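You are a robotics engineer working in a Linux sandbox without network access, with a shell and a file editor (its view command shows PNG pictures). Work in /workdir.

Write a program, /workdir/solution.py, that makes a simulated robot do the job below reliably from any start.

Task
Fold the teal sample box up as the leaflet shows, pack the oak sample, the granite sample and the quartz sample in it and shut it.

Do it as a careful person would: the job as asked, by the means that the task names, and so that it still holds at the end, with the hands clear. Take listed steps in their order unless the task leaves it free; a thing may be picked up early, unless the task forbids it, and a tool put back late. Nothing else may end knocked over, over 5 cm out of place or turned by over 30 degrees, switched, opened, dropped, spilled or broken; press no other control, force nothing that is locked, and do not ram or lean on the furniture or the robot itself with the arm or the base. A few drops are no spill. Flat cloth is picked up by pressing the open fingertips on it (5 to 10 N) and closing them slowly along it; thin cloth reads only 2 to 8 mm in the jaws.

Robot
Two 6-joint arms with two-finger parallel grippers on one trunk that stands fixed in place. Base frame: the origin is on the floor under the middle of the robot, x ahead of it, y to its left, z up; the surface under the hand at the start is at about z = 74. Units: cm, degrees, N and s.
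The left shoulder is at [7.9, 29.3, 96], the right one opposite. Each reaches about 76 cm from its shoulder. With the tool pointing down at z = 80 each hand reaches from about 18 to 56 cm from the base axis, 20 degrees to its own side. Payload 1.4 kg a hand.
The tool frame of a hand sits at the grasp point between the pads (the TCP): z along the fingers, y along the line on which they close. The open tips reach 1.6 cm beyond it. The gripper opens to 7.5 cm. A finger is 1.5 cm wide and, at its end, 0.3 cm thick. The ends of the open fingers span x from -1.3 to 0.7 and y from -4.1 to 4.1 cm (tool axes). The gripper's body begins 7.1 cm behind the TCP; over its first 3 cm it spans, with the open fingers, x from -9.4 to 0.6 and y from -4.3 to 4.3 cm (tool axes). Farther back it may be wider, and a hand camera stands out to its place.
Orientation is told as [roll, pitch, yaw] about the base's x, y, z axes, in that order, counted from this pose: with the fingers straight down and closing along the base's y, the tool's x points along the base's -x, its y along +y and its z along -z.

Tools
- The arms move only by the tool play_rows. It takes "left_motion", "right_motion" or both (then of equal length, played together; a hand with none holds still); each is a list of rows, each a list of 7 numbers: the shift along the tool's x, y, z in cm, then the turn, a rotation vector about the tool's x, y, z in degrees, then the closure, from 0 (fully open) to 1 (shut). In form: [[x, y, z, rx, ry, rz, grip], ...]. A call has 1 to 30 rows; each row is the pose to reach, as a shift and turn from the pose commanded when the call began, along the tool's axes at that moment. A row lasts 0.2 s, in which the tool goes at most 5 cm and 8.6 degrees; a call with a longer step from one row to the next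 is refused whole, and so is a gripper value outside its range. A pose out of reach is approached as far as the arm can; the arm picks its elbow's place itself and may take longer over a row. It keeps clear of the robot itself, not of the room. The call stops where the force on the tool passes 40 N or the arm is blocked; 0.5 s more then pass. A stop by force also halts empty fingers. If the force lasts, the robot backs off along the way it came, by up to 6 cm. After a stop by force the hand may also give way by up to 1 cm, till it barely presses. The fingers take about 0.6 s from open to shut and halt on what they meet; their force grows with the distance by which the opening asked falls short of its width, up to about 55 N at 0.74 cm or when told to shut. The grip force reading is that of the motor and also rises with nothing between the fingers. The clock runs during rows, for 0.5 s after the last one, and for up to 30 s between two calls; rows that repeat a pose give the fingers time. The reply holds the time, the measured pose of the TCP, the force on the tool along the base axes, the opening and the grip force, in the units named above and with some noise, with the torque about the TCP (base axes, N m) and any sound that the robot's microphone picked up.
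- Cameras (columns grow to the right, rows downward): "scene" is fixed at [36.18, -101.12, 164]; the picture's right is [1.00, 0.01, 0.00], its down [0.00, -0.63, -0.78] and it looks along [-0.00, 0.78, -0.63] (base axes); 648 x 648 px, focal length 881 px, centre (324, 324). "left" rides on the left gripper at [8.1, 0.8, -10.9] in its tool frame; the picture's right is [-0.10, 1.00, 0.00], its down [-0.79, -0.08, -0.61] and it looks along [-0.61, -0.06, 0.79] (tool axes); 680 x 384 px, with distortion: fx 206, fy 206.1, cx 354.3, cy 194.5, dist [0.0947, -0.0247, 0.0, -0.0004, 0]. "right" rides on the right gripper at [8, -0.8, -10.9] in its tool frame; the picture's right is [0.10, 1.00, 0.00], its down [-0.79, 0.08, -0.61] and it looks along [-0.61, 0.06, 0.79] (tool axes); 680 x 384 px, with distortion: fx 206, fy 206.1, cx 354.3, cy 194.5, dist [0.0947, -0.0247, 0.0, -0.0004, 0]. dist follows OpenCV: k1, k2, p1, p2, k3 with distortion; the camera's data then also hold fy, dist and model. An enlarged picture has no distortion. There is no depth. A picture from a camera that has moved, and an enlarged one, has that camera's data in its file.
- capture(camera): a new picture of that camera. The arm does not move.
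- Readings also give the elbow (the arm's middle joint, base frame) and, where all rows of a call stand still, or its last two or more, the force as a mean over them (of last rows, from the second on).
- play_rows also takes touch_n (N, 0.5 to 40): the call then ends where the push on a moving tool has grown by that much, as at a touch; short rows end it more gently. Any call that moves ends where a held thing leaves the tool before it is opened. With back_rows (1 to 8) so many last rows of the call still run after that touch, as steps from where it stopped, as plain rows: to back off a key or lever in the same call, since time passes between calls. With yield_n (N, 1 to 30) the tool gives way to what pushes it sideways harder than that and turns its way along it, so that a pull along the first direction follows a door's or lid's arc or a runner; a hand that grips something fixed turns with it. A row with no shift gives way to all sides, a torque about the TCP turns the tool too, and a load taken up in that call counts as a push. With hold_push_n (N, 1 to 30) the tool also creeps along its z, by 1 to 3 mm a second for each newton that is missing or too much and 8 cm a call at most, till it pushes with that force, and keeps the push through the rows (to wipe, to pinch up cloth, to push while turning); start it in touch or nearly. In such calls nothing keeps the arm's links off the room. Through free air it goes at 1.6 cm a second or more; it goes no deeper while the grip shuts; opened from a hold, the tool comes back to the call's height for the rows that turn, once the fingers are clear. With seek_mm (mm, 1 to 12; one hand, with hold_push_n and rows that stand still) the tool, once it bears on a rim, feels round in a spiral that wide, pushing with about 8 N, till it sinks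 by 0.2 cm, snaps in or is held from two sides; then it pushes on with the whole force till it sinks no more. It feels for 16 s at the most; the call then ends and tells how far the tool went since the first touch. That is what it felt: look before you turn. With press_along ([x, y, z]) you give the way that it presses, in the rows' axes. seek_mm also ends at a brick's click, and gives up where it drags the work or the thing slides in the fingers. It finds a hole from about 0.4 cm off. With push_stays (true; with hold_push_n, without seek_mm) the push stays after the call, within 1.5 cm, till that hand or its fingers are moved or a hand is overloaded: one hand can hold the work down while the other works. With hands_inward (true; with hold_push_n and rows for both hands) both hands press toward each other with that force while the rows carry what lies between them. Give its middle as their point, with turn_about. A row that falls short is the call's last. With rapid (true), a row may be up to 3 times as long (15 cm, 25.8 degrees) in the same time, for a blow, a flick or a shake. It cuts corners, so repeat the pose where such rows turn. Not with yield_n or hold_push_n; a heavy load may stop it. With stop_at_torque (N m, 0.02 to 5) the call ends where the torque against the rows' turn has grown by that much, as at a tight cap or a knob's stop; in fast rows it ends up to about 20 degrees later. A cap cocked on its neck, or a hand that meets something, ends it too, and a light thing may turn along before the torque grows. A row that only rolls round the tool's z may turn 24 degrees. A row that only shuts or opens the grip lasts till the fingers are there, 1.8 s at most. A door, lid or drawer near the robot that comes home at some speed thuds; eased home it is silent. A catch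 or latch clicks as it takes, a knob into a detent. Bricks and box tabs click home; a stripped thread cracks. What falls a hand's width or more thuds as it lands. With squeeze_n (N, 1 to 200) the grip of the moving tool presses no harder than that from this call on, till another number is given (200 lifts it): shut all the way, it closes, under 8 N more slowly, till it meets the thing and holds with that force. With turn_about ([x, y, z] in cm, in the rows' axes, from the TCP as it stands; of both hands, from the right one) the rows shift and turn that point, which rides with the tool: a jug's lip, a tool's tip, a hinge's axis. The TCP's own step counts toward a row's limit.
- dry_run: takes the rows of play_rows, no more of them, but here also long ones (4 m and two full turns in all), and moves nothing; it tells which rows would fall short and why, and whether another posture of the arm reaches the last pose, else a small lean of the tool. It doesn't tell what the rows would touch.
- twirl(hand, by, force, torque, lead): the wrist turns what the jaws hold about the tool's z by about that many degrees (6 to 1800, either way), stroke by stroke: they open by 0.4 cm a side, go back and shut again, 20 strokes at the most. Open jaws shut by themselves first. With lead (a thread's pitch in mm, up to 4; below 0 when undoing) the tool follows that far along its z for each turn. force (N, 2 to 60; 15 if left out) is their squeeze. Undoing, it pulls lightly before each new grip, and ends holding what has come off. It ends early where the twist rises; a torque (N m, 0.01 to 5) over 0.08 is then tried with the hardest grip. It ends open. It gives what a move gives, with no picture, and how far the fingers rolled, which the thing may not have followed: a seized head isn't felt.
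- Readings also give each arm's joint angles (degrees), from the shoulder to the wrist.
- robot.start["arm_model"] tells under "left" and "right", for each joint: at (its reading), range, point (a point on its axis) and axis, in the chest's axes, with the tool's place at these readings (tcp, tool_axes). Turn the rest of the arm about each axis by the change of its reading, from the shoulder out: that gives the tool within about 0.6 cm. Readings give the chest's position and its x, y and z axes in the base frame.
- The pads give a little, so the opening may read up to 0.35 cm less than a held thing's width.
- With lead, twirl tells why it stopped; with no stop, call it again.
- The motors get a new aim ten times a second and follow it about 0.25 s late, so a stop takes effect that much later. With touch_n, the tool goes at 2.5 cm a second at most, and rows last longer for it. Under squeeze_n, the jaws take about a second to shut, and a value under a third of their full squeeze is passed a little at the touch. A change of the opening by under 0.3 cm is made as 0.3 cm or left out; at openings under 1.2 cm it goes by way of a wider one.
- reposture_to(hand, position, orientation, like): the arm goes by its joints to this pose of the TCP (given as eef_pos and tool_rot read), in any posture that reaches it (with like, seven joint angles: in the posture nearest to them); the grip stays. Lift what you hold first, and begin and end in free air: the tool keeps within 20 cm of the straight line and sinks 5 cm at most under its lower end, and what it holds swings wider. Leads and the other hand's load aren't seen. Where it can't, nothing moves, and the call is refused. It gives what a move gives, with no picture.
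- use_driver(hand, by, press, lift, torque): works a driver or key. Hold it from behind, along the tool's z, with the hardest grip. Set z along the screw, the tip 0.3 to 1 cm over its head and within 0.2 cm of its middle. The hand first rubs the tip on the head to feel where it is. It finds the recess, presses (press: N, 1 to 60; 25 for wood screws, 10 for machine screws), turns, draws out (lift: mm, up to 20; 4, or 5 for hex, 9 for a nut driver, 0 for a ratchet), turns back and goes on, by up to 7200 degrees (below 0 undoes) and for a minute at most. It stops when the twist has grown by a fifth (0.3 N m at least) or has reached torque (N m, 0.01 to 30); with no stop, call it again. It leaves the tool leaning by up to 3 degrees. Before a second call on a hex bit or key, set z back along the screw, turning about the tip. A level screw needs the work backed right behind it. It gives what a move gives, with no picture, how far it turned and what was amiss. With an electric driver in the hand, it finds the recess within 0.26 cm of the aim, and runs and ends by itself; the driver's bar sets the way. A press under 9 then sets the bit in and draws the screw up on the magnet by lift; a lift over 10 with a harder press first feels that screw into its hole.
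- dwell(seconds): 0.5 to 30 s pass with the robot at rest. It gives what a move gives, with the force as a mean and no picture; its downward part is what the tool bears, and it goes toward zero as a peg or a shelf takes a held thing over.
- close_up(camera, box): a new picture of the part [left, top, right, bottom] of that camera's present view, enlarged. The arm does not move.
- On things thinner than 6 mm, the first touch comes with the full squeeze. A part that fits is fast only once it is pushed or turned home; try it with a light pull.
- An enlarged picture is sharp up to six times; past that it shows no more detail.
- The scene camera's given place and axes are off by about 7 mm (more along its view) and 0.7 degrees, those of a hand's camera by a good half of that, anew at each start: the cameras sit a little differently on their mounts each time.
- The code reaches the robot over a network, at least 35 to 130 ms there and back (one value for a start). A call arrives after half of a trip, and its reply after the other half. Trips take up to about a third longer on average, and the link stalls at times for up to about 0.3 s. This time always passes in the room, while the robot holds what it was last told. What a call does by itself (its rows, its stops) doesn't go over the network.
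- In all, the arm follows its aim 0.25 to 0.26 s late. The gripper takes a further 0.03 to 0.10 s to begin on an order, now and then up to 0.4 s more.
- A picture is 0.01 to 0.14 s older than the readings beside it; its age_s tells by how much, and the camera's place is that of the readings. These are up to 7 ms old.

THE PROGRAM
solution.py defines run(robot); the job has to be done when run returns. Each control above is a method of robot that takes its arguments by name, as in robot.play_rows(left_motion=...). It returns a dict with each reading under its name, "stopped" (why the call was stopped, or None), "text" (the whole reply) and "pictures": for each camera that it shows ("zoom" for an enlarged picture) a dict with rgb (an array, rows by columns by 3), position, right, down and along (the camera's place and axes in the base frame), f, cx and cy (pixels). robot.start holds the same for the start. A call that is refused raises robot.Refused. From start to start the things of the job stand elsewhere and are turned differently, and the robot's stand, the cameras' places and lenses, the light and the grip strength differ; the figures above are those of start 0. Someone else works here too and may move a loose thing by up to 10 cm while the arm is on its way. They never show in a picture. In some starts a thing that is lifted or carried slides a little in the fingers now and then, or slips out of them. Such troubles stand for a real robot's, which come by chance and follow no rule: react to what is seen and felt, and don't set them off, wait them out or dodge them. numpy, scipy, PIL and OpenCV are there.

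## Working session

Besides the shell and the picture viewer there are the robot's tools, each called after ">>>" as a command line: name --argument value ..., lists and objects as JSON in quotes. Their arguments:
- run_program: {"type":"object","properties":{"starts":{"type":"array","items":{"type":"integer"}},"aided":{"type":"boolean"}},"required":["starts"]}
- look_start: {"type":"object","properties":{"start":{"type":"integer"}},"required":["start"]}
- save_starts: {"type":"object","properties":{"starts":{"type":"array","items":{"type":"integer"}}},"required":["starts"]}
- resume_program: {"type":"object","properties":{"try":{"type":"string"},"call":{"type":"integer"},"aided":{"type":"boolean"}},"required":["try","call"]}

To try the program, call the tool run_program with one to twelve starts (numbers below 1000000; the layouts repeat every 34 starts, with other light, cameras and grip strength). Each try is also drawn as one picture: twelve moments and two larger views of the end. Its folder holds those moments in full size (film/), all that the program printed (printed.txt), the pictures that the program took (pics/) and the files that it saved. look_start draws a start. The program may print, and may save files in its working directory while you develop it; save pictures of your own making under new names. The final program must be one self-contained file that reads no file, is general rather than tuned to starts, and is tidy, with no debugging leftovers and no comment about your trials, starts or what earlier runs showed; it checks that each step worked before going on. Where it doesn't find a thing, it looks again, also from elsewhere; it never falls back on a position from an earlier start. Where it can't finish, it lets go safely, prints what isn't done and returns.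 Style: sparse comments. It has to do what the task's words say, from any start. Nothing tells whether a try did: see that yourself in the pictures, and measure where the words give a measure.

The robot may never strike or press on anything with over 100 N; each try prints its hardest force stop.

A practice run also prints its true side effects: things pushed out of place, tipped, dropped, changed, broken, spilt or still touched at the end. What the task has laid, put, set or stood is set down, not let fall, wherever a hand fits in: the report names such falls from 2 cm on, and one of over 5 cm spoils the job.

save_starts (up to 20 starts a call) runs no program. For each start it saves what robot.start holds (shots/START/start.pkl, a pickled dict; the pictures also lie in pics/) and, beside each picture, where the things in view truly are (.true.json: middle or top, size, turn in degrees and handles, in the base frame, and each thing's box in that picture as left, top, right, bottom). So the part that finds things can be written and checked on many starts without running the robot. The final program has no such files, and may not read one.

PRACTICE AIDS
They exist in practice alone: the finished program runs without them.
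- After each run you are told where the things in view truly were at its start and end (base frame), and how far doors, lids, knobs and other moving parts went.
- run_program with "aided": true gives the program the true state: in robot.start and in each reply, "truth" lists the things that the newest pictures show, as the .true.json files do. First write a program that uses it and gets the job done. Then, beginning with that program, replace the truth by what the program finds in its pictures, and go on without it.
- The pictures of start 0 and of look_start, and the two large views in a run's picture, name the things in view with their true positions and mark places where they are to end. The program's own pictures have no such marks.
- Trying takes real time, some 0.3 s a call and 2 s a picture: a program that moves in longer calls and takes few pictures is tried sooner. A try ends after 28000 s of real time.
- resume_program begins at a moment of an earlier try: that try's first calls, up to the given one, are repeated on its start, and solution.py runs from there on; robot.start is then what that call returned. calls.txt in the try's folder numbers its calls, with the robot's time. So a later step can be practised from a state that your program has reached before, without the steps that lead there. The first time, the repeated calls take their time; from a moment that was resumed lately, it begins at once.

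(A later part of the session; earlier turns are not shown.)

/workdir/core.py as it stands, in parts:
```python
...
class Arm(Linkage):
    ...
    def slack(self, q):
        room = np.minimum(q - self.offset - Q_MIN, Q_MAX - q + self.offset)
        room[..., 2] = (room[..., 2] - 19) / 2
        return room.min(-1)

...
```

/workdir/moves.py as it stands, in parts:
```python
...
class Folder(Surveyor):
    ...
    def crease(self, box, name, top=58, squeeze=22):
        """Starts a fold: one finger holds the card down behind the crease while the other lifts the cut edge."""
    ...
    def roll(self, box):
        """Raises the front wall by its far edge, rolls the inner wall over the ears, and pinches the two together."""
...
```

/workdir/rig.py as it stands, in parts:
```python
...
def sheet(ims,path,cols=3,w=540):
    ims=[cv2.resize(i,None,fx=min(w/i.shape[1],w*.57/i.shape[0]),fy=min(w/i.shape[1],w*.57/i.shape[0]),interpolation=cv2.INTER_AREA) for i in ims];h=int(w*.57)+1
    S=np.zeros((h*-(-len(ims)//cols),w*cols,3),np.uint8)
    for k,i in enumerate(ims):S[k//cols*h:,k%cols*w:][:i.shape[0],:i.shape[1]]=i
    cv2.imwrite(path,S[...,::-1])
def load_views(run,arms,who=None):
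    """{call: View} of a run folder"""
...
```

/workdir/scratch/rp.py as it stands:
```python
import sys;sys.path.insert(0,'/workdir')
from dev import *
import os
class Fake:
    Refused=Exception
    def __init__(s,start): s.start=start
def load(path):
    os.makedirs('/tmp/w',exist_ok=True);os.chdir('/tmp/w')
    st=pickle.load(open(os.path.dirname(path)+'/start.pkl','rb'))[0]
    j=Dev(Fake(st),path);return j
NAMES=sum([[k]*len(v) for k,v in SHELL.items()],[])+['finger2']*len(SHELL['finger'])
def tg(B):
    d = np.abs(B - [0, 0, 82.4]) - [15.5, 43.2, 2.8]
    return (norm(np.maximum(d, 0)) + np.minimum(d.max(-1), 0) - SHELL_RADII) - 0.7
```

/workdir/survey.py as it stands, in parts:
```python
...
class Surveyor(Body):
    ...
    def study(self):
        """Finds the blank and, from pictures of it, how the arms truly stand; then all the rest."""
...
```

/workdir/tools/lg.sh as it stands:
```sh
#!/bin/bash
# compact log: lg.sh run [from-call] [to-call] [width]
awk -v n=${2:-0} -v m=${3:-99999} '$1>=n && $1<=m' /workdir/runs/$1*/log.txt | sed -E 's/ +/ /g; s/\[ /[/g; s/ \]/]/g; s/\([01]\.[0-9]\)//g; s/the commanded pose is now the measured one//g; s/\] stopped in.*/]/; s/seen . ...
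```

```bash
cd /workdir; bash tools/lg.sh 094_start132 378 600 220 | head -70
```

```text
378 seen TRUE [40.4 -0.1 -8.] ls 92 rs 92 lfe 93 rfe 94 lbe -23 rbe -42
378 rolling the front wall [('crease', 'inner wall')] [0.7]
384 landed r tip [36.8 -15.2 74.3] rpy [3. -15. -9.] F [-1.1 -0.1 6.] w 7.45 [0.1 0. -0.]
387 bear r tip [36.5 -15.1 74.1] rpy [1. -15. -8.] F [-0.9 -6.6 26.9] w 7.43 [-0.2 0.1 -0.2] [-0.1 0. -0.4] cop -0.7
388 clamp r tip [36.5 -15.1 74.1] rpy [1. -15. -8.] F [-1.1 -6.9 26.5] w 6.50 17.8
389 rolled r tip [36.6 -13.4 76.] rpy [-42. -11. 2.] F [1. -7.8 25.1] w 5.35
390 !! ['stopped in row 2 (right hand): the held thing left the tool; ']
402 seen TRUE [40.8 2.4 -9.] ls 92 rs 92 lfe 90 rfe 93 lbe -23 rbe -41 iw 21
402 rolling the front wall [('roll', None)] [0.9]
409 hold l tip [41.2 6.6 74.] rpy [-7. 12. 29.] F [-0.6 -0.6 14.2] w 0.00 [41.2 6.4 74.3]
415 rolled r tip [39.1 -4.4 75.5] rpy [1. -15. -8.] F [-0.9 -0.5 3.1] w 2.65 [-0.4 0.3 0.1]
416 TRUE [40.8 2.4 -9.] ls 92 rs 92 lfe 90 rfe 90 lbe -23 rbe -41 fw 90 wt 12 iw 139
418 low r tip [39.2 -4.5 75.4] rpy [1. -14. -9.] F [-1.5 -0. 3.] w 2.65 [-0.3 0.2 0.]
419 TRUE [40.8 2.4 -9.] ls 92 rs 92 lfe 90 rfe 90 lbe -23 rbe -41 fw 90 wt 12 iw 139
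420 pinch r tip [39. -5.3 75.3] rpy [-0. -14. -9.] F [0.5 0.1 1.6] w 0.83
421 TRUE [40.8 2.4 -9.] ls 92 rs 92 lfe 90 rfe 90 lbe -23 rbe -41 fw 91 wt 55 iw 124
422 eased r tip [39. -5.3 75.3] rpy [-0. -14. -9.] F [0.7 1. 0.5] w 0.83 41.0
423 eased r tip [39. -5.3 75.3] rpy [-0. -14. -9.] F [1.2 1.2 0.7] w 0.83 40.6
425 eased r tip [39.1 -5.1 75.3] rpy [0. -14. -9.] F [0.5 0.1 1.1] w 1.16 6.9
426 seated r tip [38.8 -5.5 74.9] rpy [-1. -14. -8.] F [0.3 0.9 21.2] w 0.85 None
427 TRUE [40.8 2.4 -9.] ls 92 rs 92 lfe 90 rfe 90 lbe -23 rbe -41 fw 91 wt 58 iw 121
440 seen TRUE [40.8 2.4 -9.] ls 92 rs 92 lfe 89 rfe 89 lbe -23 rbe -41 fw 52 wt 32 iw 84
440 rolling the front wall [('roll', None)] [2.2]
447 hold l tip [36.6 4.3 74.] rpy [-15. -0. 30.] F [-0. -0.7 13.3] w 0.00 [36.7 4.1 74.3]
453 rolled r tip [39.5 -4.2 77.8] rpy [3. 1. -8.] F [-1.6 -2.5 13.] w 2.90 [0.1 0.5 2.5]
454 TRUE [41.1 3. -7.] ls 92 rs 92 lfe 93 rfe 93 lbe -23 rbe -41 fw 82 wt 7 iw 121
454 trouble: the fingers did not get down beside the front wall
467 seen TRUE [41.1 3.1 -7.] ls 92 rs 92 lfe 92 rfe 92 lbe -23 rbe -41 fw 52 wt 19 iw 84
467 rolling the front wall [('roll', None)] [2.2]
467 station 1.5 2.2 [39. 2. 10.] 6
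467 bring [39. 2. 10.] left side []
474 grip r tip [31.4 4.3 76.5] rpy [4. -0. 83.] F [-0.7 -0.9 0.3] w 0.24 [31.3 4.2 76.3]
486 seen TRUE [39.6 2. 9.] ls 92 rs 92 lfe 92 rfe 92 lbe -23 rbe -41 fw 52 wt 19 iw 83
486 rolling the front wall [('roll', None)] [2.2]
493 hold l tip [35. 2.5 74.] rpy [-14. 0. 60.] F [0.4 -1.1 11.9] w 0.00 [35.3 2.4 74.3]
499 rolled r tip [40.3 -4.6 77.8] rpy [3. 1. 10.] F [-1.6 -1.7 12.8] w 2.90 [-0.2 0.6 2.4]
500 TRUE [39.6 2.6 10.] ls 92 rs 92 lfe 93 rfe 93 lbe -23 rbe -41 fw 83 wt 6 iw 122
500 trouble: the fingers did not get down beside the front wall
513 seen TRUE [39.6 2.7 10.] ls 92 rs 92 lfe 92 rfe 92 lbe -23 rbe -41 fw 52 wt 19 iw 84
513 rolling the front wall [('roll', None)] [2.2]
520 hold l tip [38.5 7. 74.] rpy [1. 14. 60.] F [-0.5 -0.4 13.6] w 0.00 [38.5 6.7 74.3]
526 rolled r tip [40.3 -3.8 77.8] rpy [3. 1. 11.] F [-1.9 -2. 14.1] w 2.96 [-0.4 0.6 2.4]
527 TRUE [39.4 3.4 10.] ls 92 rs 92 lfe 93 rfe 93 lbe -23 rbe -41 fw 82 wt 6 iw 122
527 trouble: the fingers did not get down beside the front wall
540 seen TRUE [39.4 3.6 10.] ls 92 rs 92 lfe 92 rfe 92 lbe -23 rbe -41 fw 52 wt 20 iw 84
540 rolling the front wall [('roll', None)] [2.5]
547 hold l tip [38.2 7.9 73.9] rpy [-12. 7. 59.] F [0.6 -1.2 13.9] w 0.00 [38.4 7.6 74.3]
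552 rolled r tip [36.3 -3.6 77.8] rpy [3. 2. 10.] F [-2.5 -2.3 14.1] w 2.93 [-0.6 0.6 2.4]
553 TRUE [39.1 4.1 8.] ls 92 rs 92 lfe 92 rfe 93 lbe -23 rbe -41 fw 83 wt 6 iw 123
553 trouble: the fingers did not get down beside the front wall
556 !! ['stopped in row 1 (right hand): the held thing left the tool; ']
569 seen TRUE [39. 4.3 8.] ls 92 rs 92 lfe 92 rfe 92 lbe -23 rbe -41 fw 52 wt 20 iw 84
569 rolling the front wall [('roll', None)] [2.2]
569 station 1.5 2.1 [39. 2. 17.5] 6
569 bring [39. 2. 17.5] right side []
576 grip l tip [47.4 8.8 76.3] rpy [3. 0. -82.] F [-0.3 0.2 0.7] w 0.25 [47.7 8.7 76.3]
586 seen TRUE [39.1 2.1 17.] ls 92 rs 92 lfe 92 rfe 93 lbe -23 rbe -41 fw 52 wt 20 iw 83
586 rolling the front wall [('roll', None)] [2.1]
593 hold l tip [34.4 2.1 74.1] rpy [-13. -7. 61.] F [0.2 -0.5 14.3] w 0.00 [34.7 2. 74.3]
599 rolled r tip [40.8 -4.3 76.1] rpy [2. 0. 17.] F [-0.6 0.7 2.6] w 2.63 [-0.1 0.5 0.7]
600 TRUE [38.9 2.7 19.] ls 92 rs 92 lfe 90 rfe 90 lbe -23 rbe -41 fw 89 wt 32 iw 121
```

```bash
cd /workdir; for r in runs/08[4-9]* runs/09*; do [ -f $r/log.txt ] || continue; awk -v r=$(basename $r) '/> roll/{on=1;printf "\n%s %s ",r,$1} on&&/ rolled /{match($0,/rpy \[[^]]*\]/);printf "%s %s ",$3,substr($0,RSTART,RLENGTH)} on&&/TRUE/{match($0,/ ls [0-9]+ rs [0-9]+ lfe [0-9]+ rfe [0-9]+[^(]*$/); s=$0; sub(/.*TRUE/,"",s); match(s,/fw .*/); t=substr(s,RSTART); gsub(/fw |wt |iw /,"",t); sub(/ (bw|l|lw|rw) .*/,"",t); printf "| %s ",t} on&&/seen/{on=0}' $r/log.txt; done | sed -E 's/ +/ /g' | cut -c1-170
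```

```text
084_start13 277 r rpy [ 2. -14. 2.] | 88 92 59 | 89 79 88 | 50 50 54 
084_start13 305 r rpy [ 2. -1. 1.] | 87 69 82 | 90 68 112 | 90 79 102 | 90 78 101 
084_start13 339 r rpy [-0. 0. 2.] | 90 78 101 | 90 79 102 | 90 80 100 | 90 80 100 
084_start13 371 r rpy [-0. -0. 3.] | 90 80 100 | 90 80 101 | 90 80 100 | 90 80 100 
084_start13 403 r rpy [ -0. -14. 3.] | 90 80 99 | 90 80 101 | 90 80 100 | 90 79 100 
084_start21 290 r rpy [ 2. -14. 8.] | 89 97 54 | 89 78 90 | 51 52 56 
084_start21 318 r rpy [ 1. -0. 8.] | 88 67 88 | 90 68 112 | 90 70 110 | 52 48 65 
084_start21 352 r rpy [ 1. -0. 8.] | 87 52 101 | 90 61 118 | 90 61 118 | 52 34 70 
084_start21 389 r rpy [ 3. -0. 8.] | 87 48 102 | 90 64 116 | 90 66 114 | 52 34 70 
084_start21 422 r rpy [ 1. -14. 10.] | 88 60 101 | 90 64 116 | 90 65 114 | 52 34 70 
084_start6 377 l rpy [ -1. -14. -1.] | 88 92 60 | 90 75 94 | 51 49 61 
084_start6 404 l rpy [-1. -0. -1.] | 87 65 86 | 90 70 110 | 90 78 102 | 90 78 102 
084_start6 438 l rpy [ 0. -0. -1.] | 90 78 101 | 90 78 102 | 90 79 101 | 90 78 101 
084_start6 470 l rpy [ 1. -28. -3.] | 90 80 98 | 90 81 100 | 90 81 100 | 90 80 99 
084_start6 502 l rpy [ 0. -0. -2.] | 90 80 99 | 90 80 100 | 90 80 100 | 90 79 100 
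084_start9 337 r rpy [ 2. -14. 1.] | 88 92 59 | 89 83 82 | 90 70 107 
084_start9 365 r rpy [-0. 0. 1.] | 90 70 107 | 90 68 112 | 90 81 100 | 90 80 99 
084_start9 396 r rpy [ -1. -14. 2.] | 90 80 99 | 90 80 100 | 90 81 99 | 90 80 99 
084_start9 428 r rpy [-0. 0. 1.] | 90 80 99 | 90 80 100 | 90 81 99 | 90 80 99 
084_start9 460 r rpy [ -0. -14. 2.] | 90 80 99 | 90 80 100 | 90 81 99 | 90 80 99 
085_start13 277 r rpy [ 2. -14. 2.] | 88 92 61 | 89 97 60 | 90 71 110 | 90 80 100 | 90 80 99 
086_start21 290 r rpy [ 1. -14. 8.] | 89 98 57 | 89 98 60 | 90 70 110 | 90 81 99 | 90 81 98 
087_start36 330 r rpy [ 1. -14. -0.] | 88 92 62 | 89 97 60 | 90 69 111 | 90 81 100 | 90 80 98 
087_start44 380 l rpy [ -1. -14. 7.] | 88 92 62 | 89 97 60 | 90 70 110 | 90 70 110 | 90 70 108 
087_start51 399 | [ 34.2 -3.7 165. ] ls 92 rs 91 lfe 94 rfe 90 lbe -20 rbe -43 23 
087_start51 423 l rpy [ -1. -14. -15.] | 89 97 58 | 89 97 58 | 90 72 100 | 88 80 78 | 90 70 110 | 90 80 100 | 90 80 99 
088_start44 380 l rpy [ -1. -14. 7.] | 89 96 58 | 89 97 59 | 90 70 110 | 90 81 100 | 90 81 98 
089_start70 337 r rpy [ 1. -13. 2.] | 89 98 55 | 89 97 59 | 90 70 110 | 90 80 100 | 90 80 99 
089_start71 326 l rpy [ -2. -14. 6.] | 88 92 59 | 88 92 62 | 90 69 111 | 90 80 100 | 90 80 99 
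090_start119 650 l rpy [ -2. -14. -17.] | 88 92 61 | 89 97 59 | 90 70 110 | 90 80 100 | 90 80 99 
090_start120 374 r rpy [ 1. -28. -1.] | 89 97 62 | 89 97 62 | 90 69 111 | 90 80 100 | 90 80 99 
090_start132 588 r rpy [ 1. -29. 9.] | 89 97 60 | 89 97 62 | 90 70 110 | 90 80 100 | 90 80 99 
090_start133 556 r rpy [ 2. -29. 0.] | 89 97 58 | 89 97 60 | 90 70 110 | 90 80 100 | 90 80 99 
094_start102 314 r rpy [ 1. -29. 0.] | 89 97 60 | 89 97 61 | 90 69 111 | 90 80 100 | 90 80 99 
094_start112 392 l rpy [ -1. -14. 13.] | 88 92 61 | 89 97 60 | 90 70 110 | 90 80 100 | 90 80 99 
094_start118 462 r rpy [ 1. -14. 1.] | 89 96 56 | 89 91 65 | 90 68 112 | 90 81 100 | 90 80 99 
094_start119 544 | [ 36.1 8.9 164. ] ls 91 rs 91 lfe 94 rfe 83 lbe -19 rbe -20 22 
094_start119 571 l rpy [ -1. -13. -16.] | 89 97 59 | 89 97 59 | 90 71 110 | 90 81 100 | 90 81 98 
094_start132 402 r rpy [ 1. -15. -8.] | 90 12 139 | 90 12 139 | 91 55 124 | 91 58 121 | 52 32 84 
094_start132 440 r rpy [ 3. 1. -8.] | 82 7 121 | 52 19 84 
094_start132 486 r rpy [ 3. 1. 10.] | 83 6 122 | 52 19 84 
094_start132 513 r rpy [ 3. 1. 11.] | 82 6 122 | 52 20 84 
094_start132 540 r rpy [ 3. 2. 10.] | 83 6 123 | 52 20 84 
094_start132 586 r rpy [ 2. 0. 17.] | 89 32 121 | 90 34 127 | 91 56 124 | 90 59 120 | 52 32 84 
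094_start132 625 r rpy [ 3. -0. 19.] | 83 6 122 | 52 22 84 
094_start132 652 r rpy [ 1. -0. 20.] | 89 34 123 | 90 35 125 | 91 56 124 | 90 59 120 | 52 32 84 
094_start132 692 r rpy [ 2. -15. 18.] | 89 33 121 | 90 35 128 | 91 56 124 | 90 60 120 | 52 32 84 
094_start132 752 r rpy [ 2. -14. 9.] | 89 32 124 | 90 35 129 | 91 56 124 | 90 59 120 | 52 32 84 
094_start132 791 r rpy [3. 0. 9.] | 83 5 122 | 52 19 84 
094_start132 818 r rpy [ 3. -14. 8.] | 83 5 123 | 52 20 83 
094_start132 845 r rpy [4. 2. 8.] | 82 6 121 | 52 20 84 
094_start132 872 r rpy [ 2. -14. 7.] | 90 33 126 | 90 33 127 | 91 56 124 | 90 59 120 | 52 32 84 
094_start132 929 r rpy [ 1. 15. 17.] | 89 44 117 | 89 44 116 | 91 56 123 | 90 60 120 | 52 33 84 
094_start132 967 r rpy [-0. -0. 17.] | 89 36 120 | 89 36 120 | 91 55 124 | 90 59 120 | 52 32 83 
094_start132 1005 r rpy [ 1. 0. 16.] | 89 33 122 | 90 36 126 | 91 56 123 | 90 59 120 | 52 32 84 
094_start132 1045 r rpy [ 1. -28. 16.] | 89 37 119 | 89 37 119 | 91 56 123 | 90 60 120 | 52 33 83 
094_start132 1087 r rpy [ 2. -15. 14.] | 89 34 121 | 90 36 128 | 91 56 123 | 90 60 120 | 52 32 84 
094_start133 423 r rpy [ 1. -28. 7.] | 89 97 59 | 89 96 63 | 90 70 110 | 90 80 100 | 90 80 99 
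```

```bash
cd /workdir; for r in 094_start132 094_start133 094_start102 094_start112 094_start118 094_start119 090_start132 090_start120; do echo $r; grep -m1 study runs/$r/log.txt | sed -E 's/ +/ /g' | cut -c1-260; grep -B2 -A8 -m1 "> roll" runs/$r/log.txt | grep "seen\|rolled\|hold" | sed -E 's/ +/ /g; s/\([01]\.[0-9]\)//g' | cut -c1-200; done
```

```text
094_start132
53 study 0.76 [50.3 7.7 14.4] [ 0.5 0.2 0.6 3.4 -1.2 -1.2 1.4 -0.4 -0.2 -0.1 0.2 0.2 0.4 0.2 -0. ] [ 0.1 0.6 0.5 -4. 0.7 -5.8 -1.3 0.5 0.6 -0. 0. -0.2 -0.5 0.1 -0. ]
402 seen 0.91 [40.6 2.5 -8.6] ls 93 rs 93 lfe 90 rfe 93 lbe -23 rbe -42 iw 21 TRUE [40.8 2.4 -9. ] ls 92 rs 92 lfe 90 rfe 93 lbe -23 rbe -41 iw 21
409 hold l tip [41.2 6.6 74. ] rpy [-7. 12. 29.] F [-0.6 -0.6 14.2] w 0.00 [41.2 6.4 74.3]
415 rolled r tip [39.1 -4.4 75.5] rpy [ 1. -15. -8.] F [-0.9 -0.5 3.1] w 2.65 [-0.4 0.3 0.1]
094_start133
53 study 0.71 [35.9 2.4 -9.4] [-0. 0.2 1. -1. -0.5 -2.3 -0.2 0.3 0.2 0.3 0.4 -0.2 0.2 0.2 -0.1] [-0.1 1. 0.3 0.1 -0.6 -3. 0.2 0.2 0.4 -0.2 0.6 -0.1 -0.6 0.1 -0.3]
423 seen 0.87 [40.1 0.8 7.7] ls 92 rs 93 lfe 86 rfe 93 lbe -28 rbe -33 iw 21 TRUE [40.4 0.5 8. ] ls 91 rs 91 lfe 88 rfe 94 lbe -17 rbe -33 iw 22
430 hold l tip [39.4 5. 74. ] rpy [-7. 12. 59.] F [-0.1 -0.1 15.2] w 0.00 [39.6 4.7 74.3]
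436 rolled r tip [40. -6.4 75. ] rpy [ 1. -28. 7.] F [-1.9 -0.2 3.9] w 2.73 [-1.1 0. -0.3]
094_start102
53 study 0.71 [34.5 3.1 23.7] [ 0.1 -0.2 0.5 3.7 -1.1 -1.5 1.4 -0. -0.4 0.4 -0.1 -0.1 0.5 0. 0.1] [ 0.3 0.9 0.2 -2.4 0.7 -0.8 -0.7 0.2 0.7 -0.1 -0.2 0.9 0.2 0. -0.1]
314 seen 0.88 [37.7 -1.2 0.4] ls 90 rs 94 lfe 88 rfe 92 lbe -12 rbe -43 iw 22 TRUE [38. -1.5 0. ] ls 89 rs 93 lfe 89 rfe 93 lbe -13 rbe -41 iw 21
321 hold l tip [37.5 3.1 73.9] rpy [-7. 12. 59.] F [ 0.4 -0.6 14.6] w 0.00 [37.7 2.8 74.3]
326 rolled r tip [37.1 -8.3 75.2] rpy [ 1. -29. 0.] F [-0.7 -0.1 2.5] w 2.69 [-0.7 0.2 -0.2]
094_start112
53 study 0.72 [ 50.6 4.7 176.4] [-0.3 0.3 -0. -0.7 -1.8 0.6 0.3 -0.2 0.2 -0.2 -0.2 0.2 0.5 0.1 0.2] [-0.1 0. 0.6 -2.7 0.6 0.1 -0.1 0.2 0.2 -0.4 0.1 1.1 0. -0.3 0.2]
399 hold r tip [38.2 -1.8 74.2] rpy [ 0. 14. -60.] F [ 0.5 -0.1 15.5] w 0.00 [38.1 -1.4 74.3]
404 rolled l tip [39.7 7.2 75.6] rpy [ -1. -14. 13.] F [-1.6 0.2 4. ] w 2.70 [-0.4 -0.4 0.3]
094_start118
54 study 0.70 [32.6 -4.3 28.2] [-0.1 -0.2 1. -2.4 -0.8 2.3 -0.7 -0.2 0.1 -0.7 -0.1 0.4 0.1 -0.2 0. ] [ 0.1 0.4 0.8 2.4 0.1 2. 1.2 -0.3 0.1 -0.5 0.1 0.4 -0.4 -0.2 -0. ]
462 seen 0.87 [36.2 1.9 1.6] ls 92 rs 93 lfe 82 rfe 92 lbe -34 rbe -46 iw 20 TRUE [36.6 1.9 2. ] ls 91 rs 92 lfe 84 rfe 94 lbe -16 rbe -42 iw 20
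469 hold l tip [36.1 6.3 73.9] rpy [-12. 7. 60.] F [-0.3 -0.3 15.4] w 0.00 [36.1 5.9 74.3]
475 rolled r tip [36.1 -5.2 75.4] rpy [ 1. -14. 1.] F [-1.1 -0.1 3.4] w 2.86 [-0.3 0.2 0.1]
094_start119
53 study 0.71 [ 30.4 0.2 166.6] [-0.3 0.4 0.3 -3.6 -1.3 -2. -0.6 0.6 0.3 0.2 0.5 -0.3 0.3 0.7 0.5] [-0. 0.2 0.7 -1.1 -0.3 2.2 0.6 0.2 0.1 -0.3 -0.4 -0.2 -0.5 0. 0. ]
544 seen 0.77 [ 36.8 10.2 164.4] ls 92 rs 91 lfe 94 rfe 82 lbe -19 rbe -44 iw 22 TRUE [ 36.4 9.7 164. ] ls 91 rs 91 lfe 94 rfe 83 lbe -19 rbe -20 iw 22
551 hold r tip [35.8 6. 74.2] rpy [ 8. 12. -59.] F [ 0.1 0.3 16.4] w 0.00 [35.7 6.4 74.3]
571 seen 0.79 [ 36.5 9.5 164.5] ls 92 rs 91 lfe 93 rfe 82 lbe -19 rbe -46 iw 24 TRUE [ 36.1 8.9 164. ] ls 91 rs 91 lfe 94 rfe 83 lbe -19 rbe -20 iw 22
090_start132
54 study 0.75 [50.2 7.7 14.4] [ 0.4 0.2 0.3 3.5 -1.1 -1.4 1.3 -0.3 -0.2 -0.2 0.2 0.1 0.2 0.4 0.1] [ 0.1 0.6 0.4 -3.8 0.7 -5.7 -1.3 0.5 0.5 -0. 0. -0.2 -0.5 0.1 -0. ]
588 seen 0.89 [38.7 4. 9.7] ls 94 rs 92 lfe 92 rfe 93 lbe -39 rbe -14 iw 23 TRUE [39. 3.8 9. ] ls 92 rs 91 lfe 93 rfe 94 lbe -39 rbe -13 iw 23
595 hold l tip [38.5 5.2 74. ] rpy [-14. -0. 30.] F [ 0.9 -0.2 14.6] w 0.00 [38.5 5. 74.3]
601 rolled r tip [39. -3.2 75.3] rpy [ 1. -29. 9.] F [-1.6 -1. 3.9] w 2.62 [-0.9 0. -0.1]
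090_start120
53 study 0.72 [46. 4.2 -8.7] [ 0.1 0. 0.5 -1. 0.6 -2.1 -0.5 0. 0. 0.2 -0.3 -0.5 0.2 0.3 0.2] [-0.3 0.5 -0.1 1.8 0. -3.2 0.3 -0.1 -0.1 0. -0.1 -0.2 -0.1 -0.5 -0.3]
381 hold l tip [40.7 1.3 74. ] rpy [-14. -0. 30.] F [-0.5 0.1 14.5] w 0.00 [40.8 0.9 74.3]
386 rolled r tip [39.8 -7.2 75. ] rpy [ 1. -28. -1.] F [-1.1 -0.3 2.7] w 2.56 [-0.9 0.2 -0.3]
```

```bash
cd /workdir; cat > scratch/v1.py <<'EOF'
from rp import *
run=sys.argv[1];j=load(f'/workdir/runs/{run}/study.pkl');V=load_views(f'/workdir/runs/{run}',j.arms)
lo,hi=int(sys.argv[2]),int(sys.argv[3]);ns=[s[0] for s in V.shots if lo<=s[0]<=hi][:int(sys.argv[4]) if len(sys.argv)>4 else 6]
print([(s[0],s[1]) for s in V.shots if s[0] in ns])
sheet([V[n].rgb for n in ns],'/workdir/scratch/o.png',3 if len(ns)>4 else 2,540 if len(ns)>4 else 700)
EOF
cd scratch; python v1.py 094_start132 398 421 8
```

```text
[(398, 'left'), (399, 'left'), (400, 'right'), (401, 'right'), (402, None), (404, 'left'), (405, None), (416, None)]
```

```bash
cd /workdir/scratch; python - <<'EOF'
from rp import *
run='094_start132';j=load(f'/workdir/runs/{run}/study.pkl');V=load_views(f'/workdir/runs/{run}',j.arms)
sheet([V[n].rgb for n in (400,404,416,421)],'/workdir/scratch/o.png',2,700)
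j=load(f'/workdir/runs/{run}/c402.pkl')
g=j.roll(j.box);print(next(g));L=g.gi_frame.f_locals;st=L['stroke'];arm=st.arm
m,axis,out,up=j.box.crease('front wall')
for q,c,p in zip(st.q,st.command,st.points):
    print(((p-m)@np.c_[out,up,axis]),q,c-q,arm.slack(q).round(0),((arm.tip(q=c)-arm.tip(q=q))@np.c_[out,up,axis]))
EOF
sed -n '409,416p' ../runs/094_start132/calls.txt
```

```text
0.914779926680643
[12.  -0.1  0. ] [  2.7  33.4 120.2   1.9 -29.5  22.6] [0. 0. 0. 0. 0. 0.] 11.0 [0. 0. 0.]
[9.2 0.  0. ] [  7.7  33.9 119.2  -0.1 -27.3  27.7] [ 0.2 -0.  -0.1 -0.4 -0.8  0.2] 12.0 [-0.4  0.2 -0. ]
[8.5 2.6 0. ] [  8.9  28.6 118.6   5.2 -26.8  29. ] [ 0.2 -0.3 -0.3 -0.9 -1.4  0.4] 12.0 [-0.6  0.6 -0.3]
[ 6.4  5.  -0. ] [ 12.5  24.7 116.6   9.6 -25.1  32.4] [ 0.5 -0.4 -0.4 -1.6 -2.3  0.7] 13.0 [-1.2  1.  -0.3]
[4.2 6.4 0. ] [ 16.   23.4 114.1  12.  -23.3  35.8] [ 0.7 -0.1 -0.4 -1.6 -2.1  0.6] 14.0 [-1.2  0.8 -0.1]
[4.2 6.4 0. ] [ 12.1  25.2 116.9   9.  -25.3  32. ] [ 0.7  0.  -0.2 -1.  -1.7  0.5] 13.0 [-0.9  0.5  0.1]
[1.7 7.1 0. ] [ 16.1  25.3 114.6   9.6 -23.3  35.9] [ 0.7  0.2 -0.1 -0.7 -1.2  0.3] 14.0 [-0.8  0.2  0.3]
[-0.9  6.9  0. ] [ 20.6  27.1 111.5   9.3 -20.9  40. ] [ 0.8  0.7  0.1 -0.2 -0.5  0.1] 16.0 [-0.4 -0.4  0.7]
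[-1.8  6.1  0. ] [ 22.5  29.  110.1   8.2 -19.9  41.7] [ 0.9  2.1  1.   2.5  1.6 -0.6] 16.0 [ 1.1 -2.4  2.1]
[-2.2  5.  -0. ] [ 23.2  31.2 109.8   6.1 -19.6  42.3] [ 0.7  2.6  1.4  4.1  2.9 -1. ] 16.0 [ 2.2 -3.3  2.7]
[-2.2  3.8 -0. ] [ 27.   32.6 103.2  17.1 -10.5  41.4] [ 0.4  2.9  1.7  4.   2.6 -0.9] 20.0 [ 2.8 -3.4  2.9]
[-2.1  2.7  0. ] [31.7 36.5 92.8 31.5  0.8 41.7] [ 0.   2.4  1.5  2.8  1.6 -0.6] 25.0 [ 2.5 -2.5  2.1]
[-2.2  1.2 -0. ] [35.9 43.7 81.1 44.4 10.4 43.4] [ 0.   1.2  0.7  0.6  0.1 -0.1] 31.0 [ 0.9 -1.1  0.8]
[-0.3  1.2 -0. ] [35.4 43.  82.4 43.7 10.3 42.9] [0. 0. 0. 0. 0. 0.] 30.0 [0. 0. 0.]
409 635.1 s play_rows
410 638.9 s play_rows
411 640.1 s play_rows
412 641.3 s play_rows
413 642.5 s play_rows
414 649.5 s play_rows
415 652.5 s play_rows
416 652.6 s close_up
```

View /workdir/scratch/o.png

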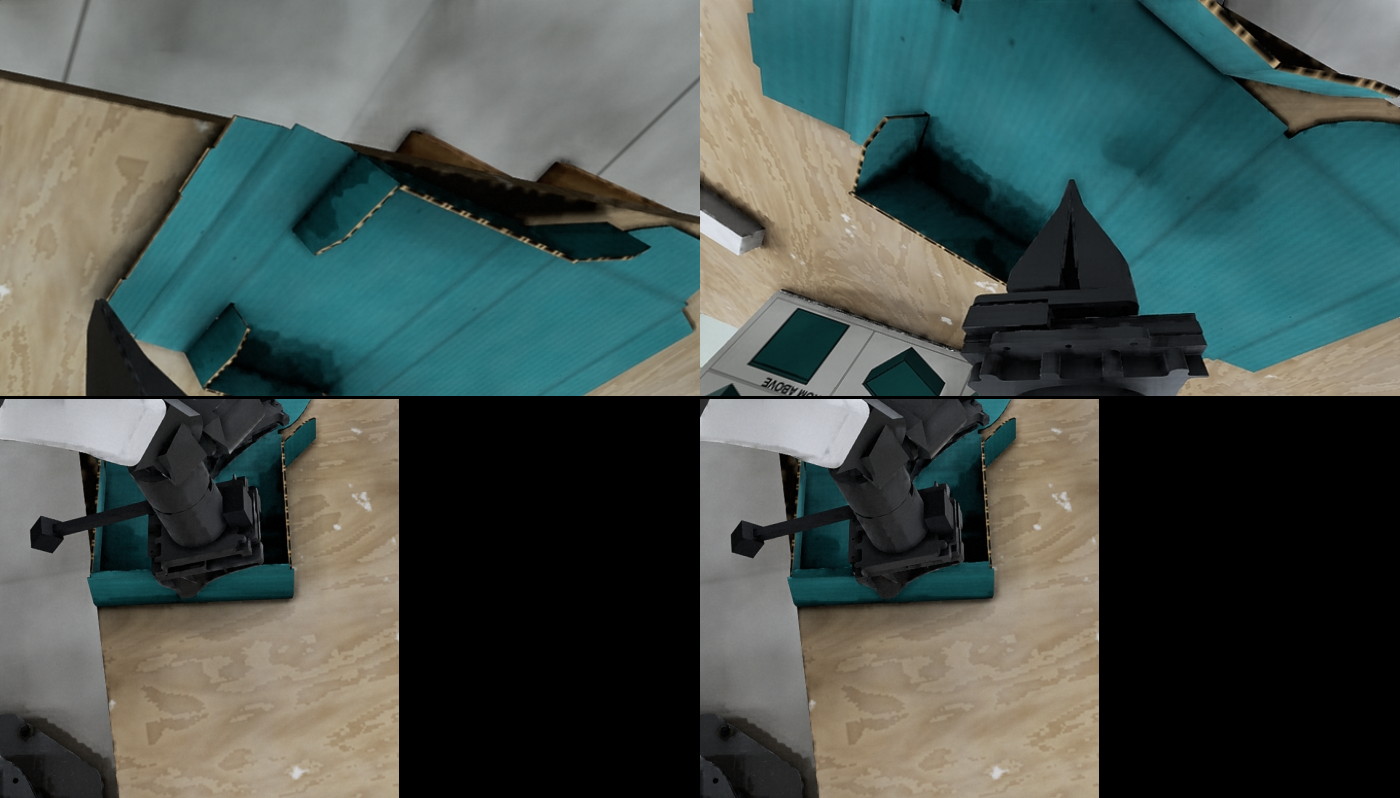

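```bash
cd /workdir; cat runs/094_start118/printed.txt | cut -c1-1500; n=$(grep "CHECKPOINT folded" runs/094_start118/log.txt | cut -d' ' -f1); awk -v n=$n '$1>=n' runs/094_start118/log.txt | sed -E 's/ +/ /g; s/\[ /[/g; s/ \]/]/g; s/\([01]\.[0-9]\)//g; s/ls [0-9]+ rs [0-9]+ lfe [0-9]+ rfe [0-9]+//g; s/fw [0-9]+ wt [0-9]+ iw [0-9]+//g' | grep -v "CHECKP" | cut -c1-210 | head -75
```

```text
<study@54> cr-rs=24 sw-rs=94 (37,-3,16) cr-ls=25 [the way was blocked] sw-ls=25 [the way was blocked] sw-ls=25 (39,-3,8) [the way was blocked] sw-ls=26 [the way was blocked] sw-ls=25 [the way was blocked] sw-ls=26 (39,-6,22) [the way was blocked] sw-ls=25 [the way was blocked] sw-ls=25 sw-ls=92 <sides@365> (36,-0,0) tu-rfe=93 tu-lfe=92 <ears@436> cr-iw=20 ro- la- <wall@526> [the way was blocked] tu-lbe=-16 (36,3,3) [the way was blocked] tu-lbe=-16 [the way was blocked] tu-lbe=-15 (37,-0,3) (37,3,3) tu-lbe=96 (36,-3,2) tu-rbe=94 cr-rw=27 sw-rw=96 cr-lw=-0 cr-lw=25 [the way was blocked] sw-lw=24 [the way was blocked] sw-lw=25 (35,-7,-10) sw-lw=97 cr-f=26 sw-f=66 <folded@986> ca-o ca-g ca-q <packed@1083> li- [the box is not where it was] sh- [the box is not where it was] sh- (38,-3,-4) [the box is not where it was] sh- [the box is not where it was] sh- [the box is not where it was] sh- (37,-3,-11) [the box is not where it was] sh- [the box is not where it was] sh- [the box is not where it was] sh- [the box is not where it was] sh- (38,-2,3) sh- sh- sh- sh- sh- (37,-2,-4) [the box is not where it was] sh- [the box is not where it was] sh- sh- sh- (37,0,-4) sh- sh- sh- (39,-2,-5) sh- sh- sh- sh- (37,-5,2) sh- sh- [the box is not where it was] sh-
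986 seen 0.80 [35.1 -9.1 -9.4]  lbe 95 rbe 77  lw 96 rw 96 f 66 TRUE [35.5 -9.1 -10.]  lbe 94 rbe 77  lw 96 rw 96 f 66
1002 samples {'oak': ((1.3508599866729667), ([40.5, 51.2, 61.8])), 'granite': ((1.5429473024660407), ([28.4, -37.6, 168.1])), 'quartz': ((1.584359599849559), ([51.9, -32.2, 146.2]))} leaflet [52.7 10.9 1.2] edg
1002 packing the samples [('fetch', 'oak')] [2.7]
1002 > carry oak
1006 glance 1.49 oak [40.9 51.7 59.6] [0.6 0.1 2.2] [41.3, 51.5, 75.0]
1008 grip l tip [40.8 51.2 74.9] rpy [-0. -10. 62.] F [0.1 0.5 1.5] w 4.54 [40.5 51.2 74.7]
1014 confirm 0.68 [-0. -0.1 -0.3]
1017 put l tip [35.4 -8.9 75.4] rpy [0. -10. -99.] F [0.4 -0.9 9.8] w 4.54 [35.2 -8.8 74.9]
1022 glance 1.49 oak [34.6 -9.7 85.4] [1. 0.5 4.8] [35.0, -9.2, 75.3]
1030 seen 0.81 [35.1 -9.1 -9.4]  lbe 95 rbe 78  lw 96 rw 96 f 66 TRUE [35.5 -9.1 -10.]  lbe 94 rbe 77  lw 96 rw 96 f 66
1030 packing the samples [('fetch', 'granite')] [0.6]
1030 > carry granite
1033 glance 1.48 granite [28.2 -37.5 168.3] [0.2 0.1 0.3] [28.7, -37.5, 75.0]
1035 grip r tip [28.3 -37.7 74.7] rpy [0. 0. -12.] F [0.6 0.3 1.4] w 4.59 [28.4 -37.6 74.7]
1039 confirm 0.50 [-0. -0. -0.1]
1042 put r tip [29.8 -7.7 74.9] rpy [0. -0. 80.] F [-0.1 0.1 9.8] w 4.59 [29.7 -7.9 74.9]
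1047 glance 1.35 granite [29.1 -7.2 80.3] [0.6 0.7 0.3] [30.1, -7.7, 75.3]
1054 seen 0.81 [35.1 -9.1 -9.4]  lbe 95 rbe 78  lw 96 rw 96 f 67 TRUE [35.4 -9.1 -9.]  lbe 94 rbe 77  lw 96 rw 96 f 66
1054 packing the samples [('fetch', 'quartz')] [0.6]
1054 > carry quartz
1058 glance 1.53 quartz [51.6 -32.5 145.2] [0. 0.4 1.] [51.9, -32.2, 75.0]
1060 grip r tip [51.7 -32.4 74.8] rpy [-0. 0. -34.] F [0.3 0.2 1.] w 4.59 [51.9 -32.2 74.7]
1067 confirm 0.58 [0.1 0. 0.]
1071 put r tip [40.7 -9.4 75.1] rpy [-0. -0. 81.] F [0.5 0.5 6.6] w 4.59 [40.6 -9.7 74.9]
1076 glance 1.22 quartz [40.8 -9. 80.8] [0.7 0.1 0.2] [40.9, -9.3, 75.3]
1083 seen 0.82 [35.1 -9.1 -9.4]  lbe 95 rbe 78  lw 96 rw 96 f 66 TRUE [35.4 -9.1 -9.]  lbe 94 rbe 77  lw 96 rw 96 f 66
1083 shutting the lid [('lift_lid', None)] [1.]
1083 > lift_lid 
1087 confirm 0.86 [-0.2 -0.1 -0.1]
1089 grip l tip [29.9 15.4 75.7] rpy [-0. -30. -99.] F [-0.1 0.8 2.5] w 0.25 [29.9 15.6 75.7]
1100 seen 0.74 [35. -9.5 -9.]  lbe 95 rbe 80  bw 8 lw 89 rw 97 f 70 TRUE [35.4 -9.5 -9.]  lbe 94 rbe 79  l 9 lw 90 rw 96 f 66
1100 shutting the lid [('shut', None)] [1.3]
1100 > shut 
1104 confirm 0.83 [-0.2 -0.1 -0.1]
1107 swung l tip [35.2 -8.6 83.7] rpy [-8. 18. 59.] F [0.4 1.8 2.3] w 0.00 [35.1 -9.2 83.3]
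1108 TRUE [35.2 -10.4 -10.]  lbe 121 rbe 79  bw 55 l 94 lw 147 rw 146 f 66
1112 confirm 0.52 [0. -0.9 -0.8]
1112 trouble: the box is not where it was
1124 seen 0.81 [34.9 -10.4 -9.7]  lbe 95 rbe 93  bw 28 l 50 lw 97 rw 94 f 21 TRUE [35.2 -10.4 -10.]  lbe 95 rbe 93  bw 52 l 52 lw 96 rw 126 f 66
1124 shutting the lid [('shut', None)] [1.5]
1124 > shut 
1128 confirm 0.84 [-0.1 -0.2 -0.2]
1132 swung l tip [34.7 -10.3 84.] rpy [-8. 20. 58.] F [-0.3 0.8 2.7] w 0.00 [34.9 -10.1 83.3]
1133 TRUE [35.3 -11.1 -10.]  lbe 121 rbe 93  bw 55 l 96 lw 150 rw 148 f 66
1137 confirm 0.41 [-1.2 1.2 -0.6]
1137 trouble: the box is not where it was
1149 seen 0.85 [35. -11. -10.5]  lbe 96 rbe 94  bw 26 l 57 lw 97 rw 96 f 67 TRUE [35.3 -11.1 -10.]  lbe 95 rbe 93  bw 51 l 55 lw 96 rw 131 f 66
1149 shutting the lid [('shut', None)] [1.4]
1149 station 1.5 1.8 [38. -2. -5.] 6
1149 bring [38. -2. -5.] right side []
1149 > slide right side
1156 confirm 0.72 [0. 0. 0.]
1158 grip r tip [44. -15.5 76.9] rpy [-2. 0. 80.] F [0.2 -0.1 1.8] w 0.25 [43.9 -15.7 76.3]
1171 seen 0.82 [37.8 -2.8 -3.8]  lbe 96 rbe 93  bw 27 l 55 lw 96 rw 95 f 69 TRUE [38. -2.9 -4.]  lbe 95 rbe 93  bw 27 l 55 lw 96 rw 96 f 66
1171 shutting the lid [('shut', None)] [1.8]
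1171 > shut 
1175 confirm 0.83 [-0.2 -0.1 -0.1]
1178 swung l tip [37.6 -2.7 84.1] rpy [-10. 19. 58.] F [-0.6 1.5 2.5] w 0.00 [37.8 -2.5 83.3]
1179 TRUE [38.2 -3.8 -5.]  lbe 122 rbe 93  bw 53 l 96 lw 147 rw 146 f 66
1184 confirm 0.56 [0.1 -1. -0.8]
1184 trouble: the box is not where it was
1196 seen 0.78 [38. -3.8 -4.6]  lbe 96 rbe 93  bw 20 l 64 lw 96 rw 96 f 60 TRUE [38.2 -3.9 -5.]  lbe 95 rbe 93  bw 27 l 56 lw 96 rw 96 f 66
1196 shutting the lid [('shut', None)] [1.8]
1196 > shut 
1200 confirm 0.79 [-0.3 0. -0.1]
1204 swung l tip [37.8 -3.6 83.9] rpy [-15. 15. 38.] F [-1.3 1.7 2.] w 0.00 [38. -3.5 83.3]
1205 TRUE [38.3 -4.8 -5.]  lbe 122 rbe 93  bw 53 l 96 lw 147 rw 146 f 66
1209 confirm 0.52 [0.2 -0.8 -0.2]
1209 trouble: the box is not where it was
1221 seen 0.82 [38. -4.7 -4.8]  lbe 96 rbe 94  bw 24 l 59 lw 97 rw 95 f 65 TRUE [38.3 -4.8 -5.]  lbe 95 rbe 93  bw 51 l 56 lw 96 rw 96 f 66
1221 shutting the lid [('shut', None)] [1.7]
1221 > shut 
1225 confirm 0.77 [-0.4 0. -0.1]
1229 swung l tip [41.9 -4.9 84.1] rpy [-15. 15. 38.] F [-0.5 1.1 2.6] w 0.00 [42. -4.8 83.3]
1230 TRUE [38.4 -5.5 -7.]  lbe 95 rbe 124  bw 27 l 96 lw 147 rw 146 f 66
```

```bash
cd /workdir; for r in runs/08[3-9]* runs/09*; do [ -f $r/log.txt ] || continue; grep -q "> shut" $r/log.txt || continue; echo $r; grep -B2 -A22 -m1 "> shut" $r/log.txt | awk '/> shut/{n++} n<2' | grep "TRUE\|swung" | sed -E 's/ +/ /g; s/\[ /[/g; s/ \]/]/g; s/seen.*TRUE/seen/; s/ls [0-9]+ rs [0-9]+ lfe [0-9]+ rfe [0-9]+//g; s/fw [0-9]+ wt [0-9]+ iw [0-9]+//g;s/w 0.00//' | cut -c1-110 | awk 'NR<=3||/seen/'; done
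```

```text
runs/083_start25
669 seen [35. 8.4 -163.]  lbe 90 rbe 91  bw 7 lw 96 rw 87 f 83
674 swung r tip [34.8 8.7 83.6] rpy [5. 20. -59.] F [-0.6 -0.5 1.6]  [35.2 8.8 83.3]
675 TRUE [34.8 9.2 -161.]  lbe 90 rbe 91  bw 90 l 59 lw 96 rw 87 f 83
695 seen [34.8 9.1 -161.]  lbe 89 rbe 90  bw 87 l 88 lw 96 rw 88 f 90
runs/085_start13
707 seen [34.8 -9.8 -19.]  lbe 88 rbe 94  bw 12 l 3 lw 87 rw 94 f 86
712 swung l tip [35. -8.2 83.3] rpy [-3. 3. 61.] F [-0.2 3. 1.9]  [34.9 -9.5 83.3]
713 TRUE [33.5 -13.4 -21.]  lbe 92 rbe 94  bw 91 l 38 lw 87 rw 94 f 86
734 seen [32.5 -16.1 -20.]  lbe 89 rbe 94  bw 76 l 20 lw 87 rw 94 f 85
755 seen [32.5 -16.1 -20.]  lbe 89 rbe 94  bw 46 l 20 lw 87 rw 94 f 85
776 seen [32.5 -16.1 -20.]  lbe 89 rbe 94  bw 46 l 20 lw 87 rw 94 f 85
runs/086_start21
865 seen [36.8 -2.9 -4.]  lbe 85 rbe 94  bw 12 lw 90 rw 93 f 68
870 swung l tip [37.4 -2. 83.6] rpy [13. 22. 79.] F [-1.5 1. 1.6]  [37.6 -2.1 83.3]
871 TRUE [36.8 -3.3 -6.]  lbe 90 rbe 94  bw 90 l 58 lw 90 rw 93 f 68
892 seen [36.8 -3.3 -6.]  lbe 89 rbe 90  bw 88 l 95 lw 90 rw 92 f 85
898 seen [36.8 -3.3 -6.]  lbe 89 rbe 90  bw 88 l 95 lw 90 rw 92 f 85
runs/088_start44
1081 seen [34.5 7.2 -154.]  lbe 94 rbe 95  bw 11 l 4 lw 98 rw 90 f 74
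1089 swung r tip [34.5 7.2 83.9] rpy [2. 20. -59.] F [0.3 -0.3 1.8]  [34.6 7.2 83.3]
1090 TRUE [34.4 7.3 -154.]  lbe 94 rbe 95  bw 91 l 59 lw 98 rw 90 f 74
1114 seen [34.4 7.3 -154.]  lbe 94 rbe 90  bw 88 l 94 lw 98 rw 90 f 86
1121 seen [34.4 7.3 -154.]  lbe 94 rbe 90  bw 88 l 94 lw 98 rw 90 f 86
runs/089_start70
827 seen [34.4 -10.5 -18.]  lbe 94 rbe 94  bw 11 l 4 lw 90 rw 96 f 72
835 swung l tip [34.4 -10.3 83.5] rpy [-5. 20. 59.] F [-1.1 1.2 1.4]  [34.8 -10. 83.3]
836 TRUE [34.3 -10.7 -18.]  lbe 94 rbe 94  bw 91 l 62 lw 90 rw 96 f 72
862 seen [34.3 -10.7 -18.]  lbe 90 rbe 90  bw 88 l 94 lw 90 rw 95 f 85
869 seen [34.3 -10.7 -18.]  lbe 90 rbe 90  bw 88 l 94 lw 90 rw 95 f 85
runs/089_start71
783 seen [35.3 6.3 -154.]  lbe 94 rbe 95  bw 12 l 2 lw 94 rw 90 f 74
791 swung r tip [34.8 6.7 83.7] rpy [2. 21. -59.] F [1.2 -0.1 1.8]  [34.9 6.5 83.3]
792 TRUE [35.2 6.5 -154.]  lbe 94 rbe 95  bw 91 l 61 lw 94 rw 90 f 74
816 seen [35.2 6.5 -154.]  lbe 94 rbe 90  bw 88 l 94 lw 94 rw 90 f 85
823 seen [35.2 6.5 -154.]  lbe 94 rbe 90  bw 88 l 94 lw 94 rw 90 f 85
runs/090_start120
908 seen [35. -11.5 -26.]  lbe 95 rbe 94  bw 12 l 3 lw 90 rw 96 f 70
916 swung l tip [34.8 -11.9 84.] rpy [-2. 21. 59.] F [0.4 -0. 2.]  [34.7 -11.6 83.3]
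917 TRUE [35. -11.6 -26.]  lbe 95 rbe 94  bw 91 l 59 lw 90 rw 96 f 70
943 seen [35. -11.6 -26.]  lbe 90 rbe 94  bw 88 l 95 lw 89 rw 95 f 85
950 seen [35. -11.6 -26.]  lbe 90 rbe 94  bw 88 l 95 lw 89 rw 95 f 85
runs/094_start102
762 seen [36. -5.3 -4.]  lbe 93 rbe 93  bw 16 l 2 lw 90 rw 97 f 64
770 swung l tip [35.4 -4.9 83.7] rpy [-9. 19. 58.] F [-1.2 1.2 2.]  [35.8 -4.9 83.3]
771 TRUE [36. -6. -5.]  lbe 93 rbe 93  bw 91 l 58 lw 90 rw 97 f 64
795 seen [36. -6. -5.]  lbe 90 rbe 90  bw 88 l 95 lw 90 rw 96 f 85
802 seen [36. -6. -5.]  lbe 90 rbe 90  bw 88 l 95 lw 90 rw 96 f 85
runs/094_start112
1033 seen [37.6 -0.6 177.]  lbe 94 rbe 94  bw 11 l 4 lw 98 rw 90 f 72
1041 swung r tip [37.7 -0.8 83.5] rpy [11. 17. -58.] F [-0.6 -0.7 1.6]  [38.1 -0.8 83.3]
1042 TRUE [37.6 -0.1 178.]  lbe 94 rbe 94  bw 91 l 59 lw 98 rw 90 f 72
1067 seen [37.6 -0.1 178.]  lbe 90 rbe 90  bw 88 l 94 lw 97 rw 90 f 86
1074 seen [37.6 -0.1 178.]  lbe 90 rbe 90  bw 88 l 94 lw 97 rw 90 f 86
runs/094_start118
1100 seen [35.4 -9.5 -9.]  lbe 94 rbe 79  l 9 lw 90 rw 96 f 66
1107 swung l tip [35.2 -8.6 83.7] rpy [-8. 18. 59.] F [0.4 1.8 2.3]  [35.1 -9.2 83.3]
1108 TRUE [35.2 -10.4 -10.]  lbe 121 rbe 79  bw 55 l 94 lw 147 rw 146 f 66
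1124 seen [35.2 -10.4 -10.]  lbe 95 rbe 93  bw 52 l 52 lw 96 rw 126 f 66
```

```bash
cd /workdir/scratch; python - <<'EOF'
from rp import *
run='094_start118';j=load(f'/workdir/runs/{run}/study.pkl');V=load_views(f'/workdir/runs/{run}',j.arms)
print([(s[0],s[1]) for s in V.shots if 1094<s[0]<1126])
sheet([V[n].rgb for n in (1100,1108,1111,1124)],'/workdir/scratch/o.png',2,700)
EOF
```

```text
[(1096, 'left'), (1097, 'left'), (1098, 'right'), (1099, 'right'), (1100, None), (1103, 'right'), (1104, None), (1108, None), (1111, 'right'), (1112, None), (1120, 'left'), (1121, 'left'), (1122, 'right'), (1123, 'right'), (1124, None)]
```

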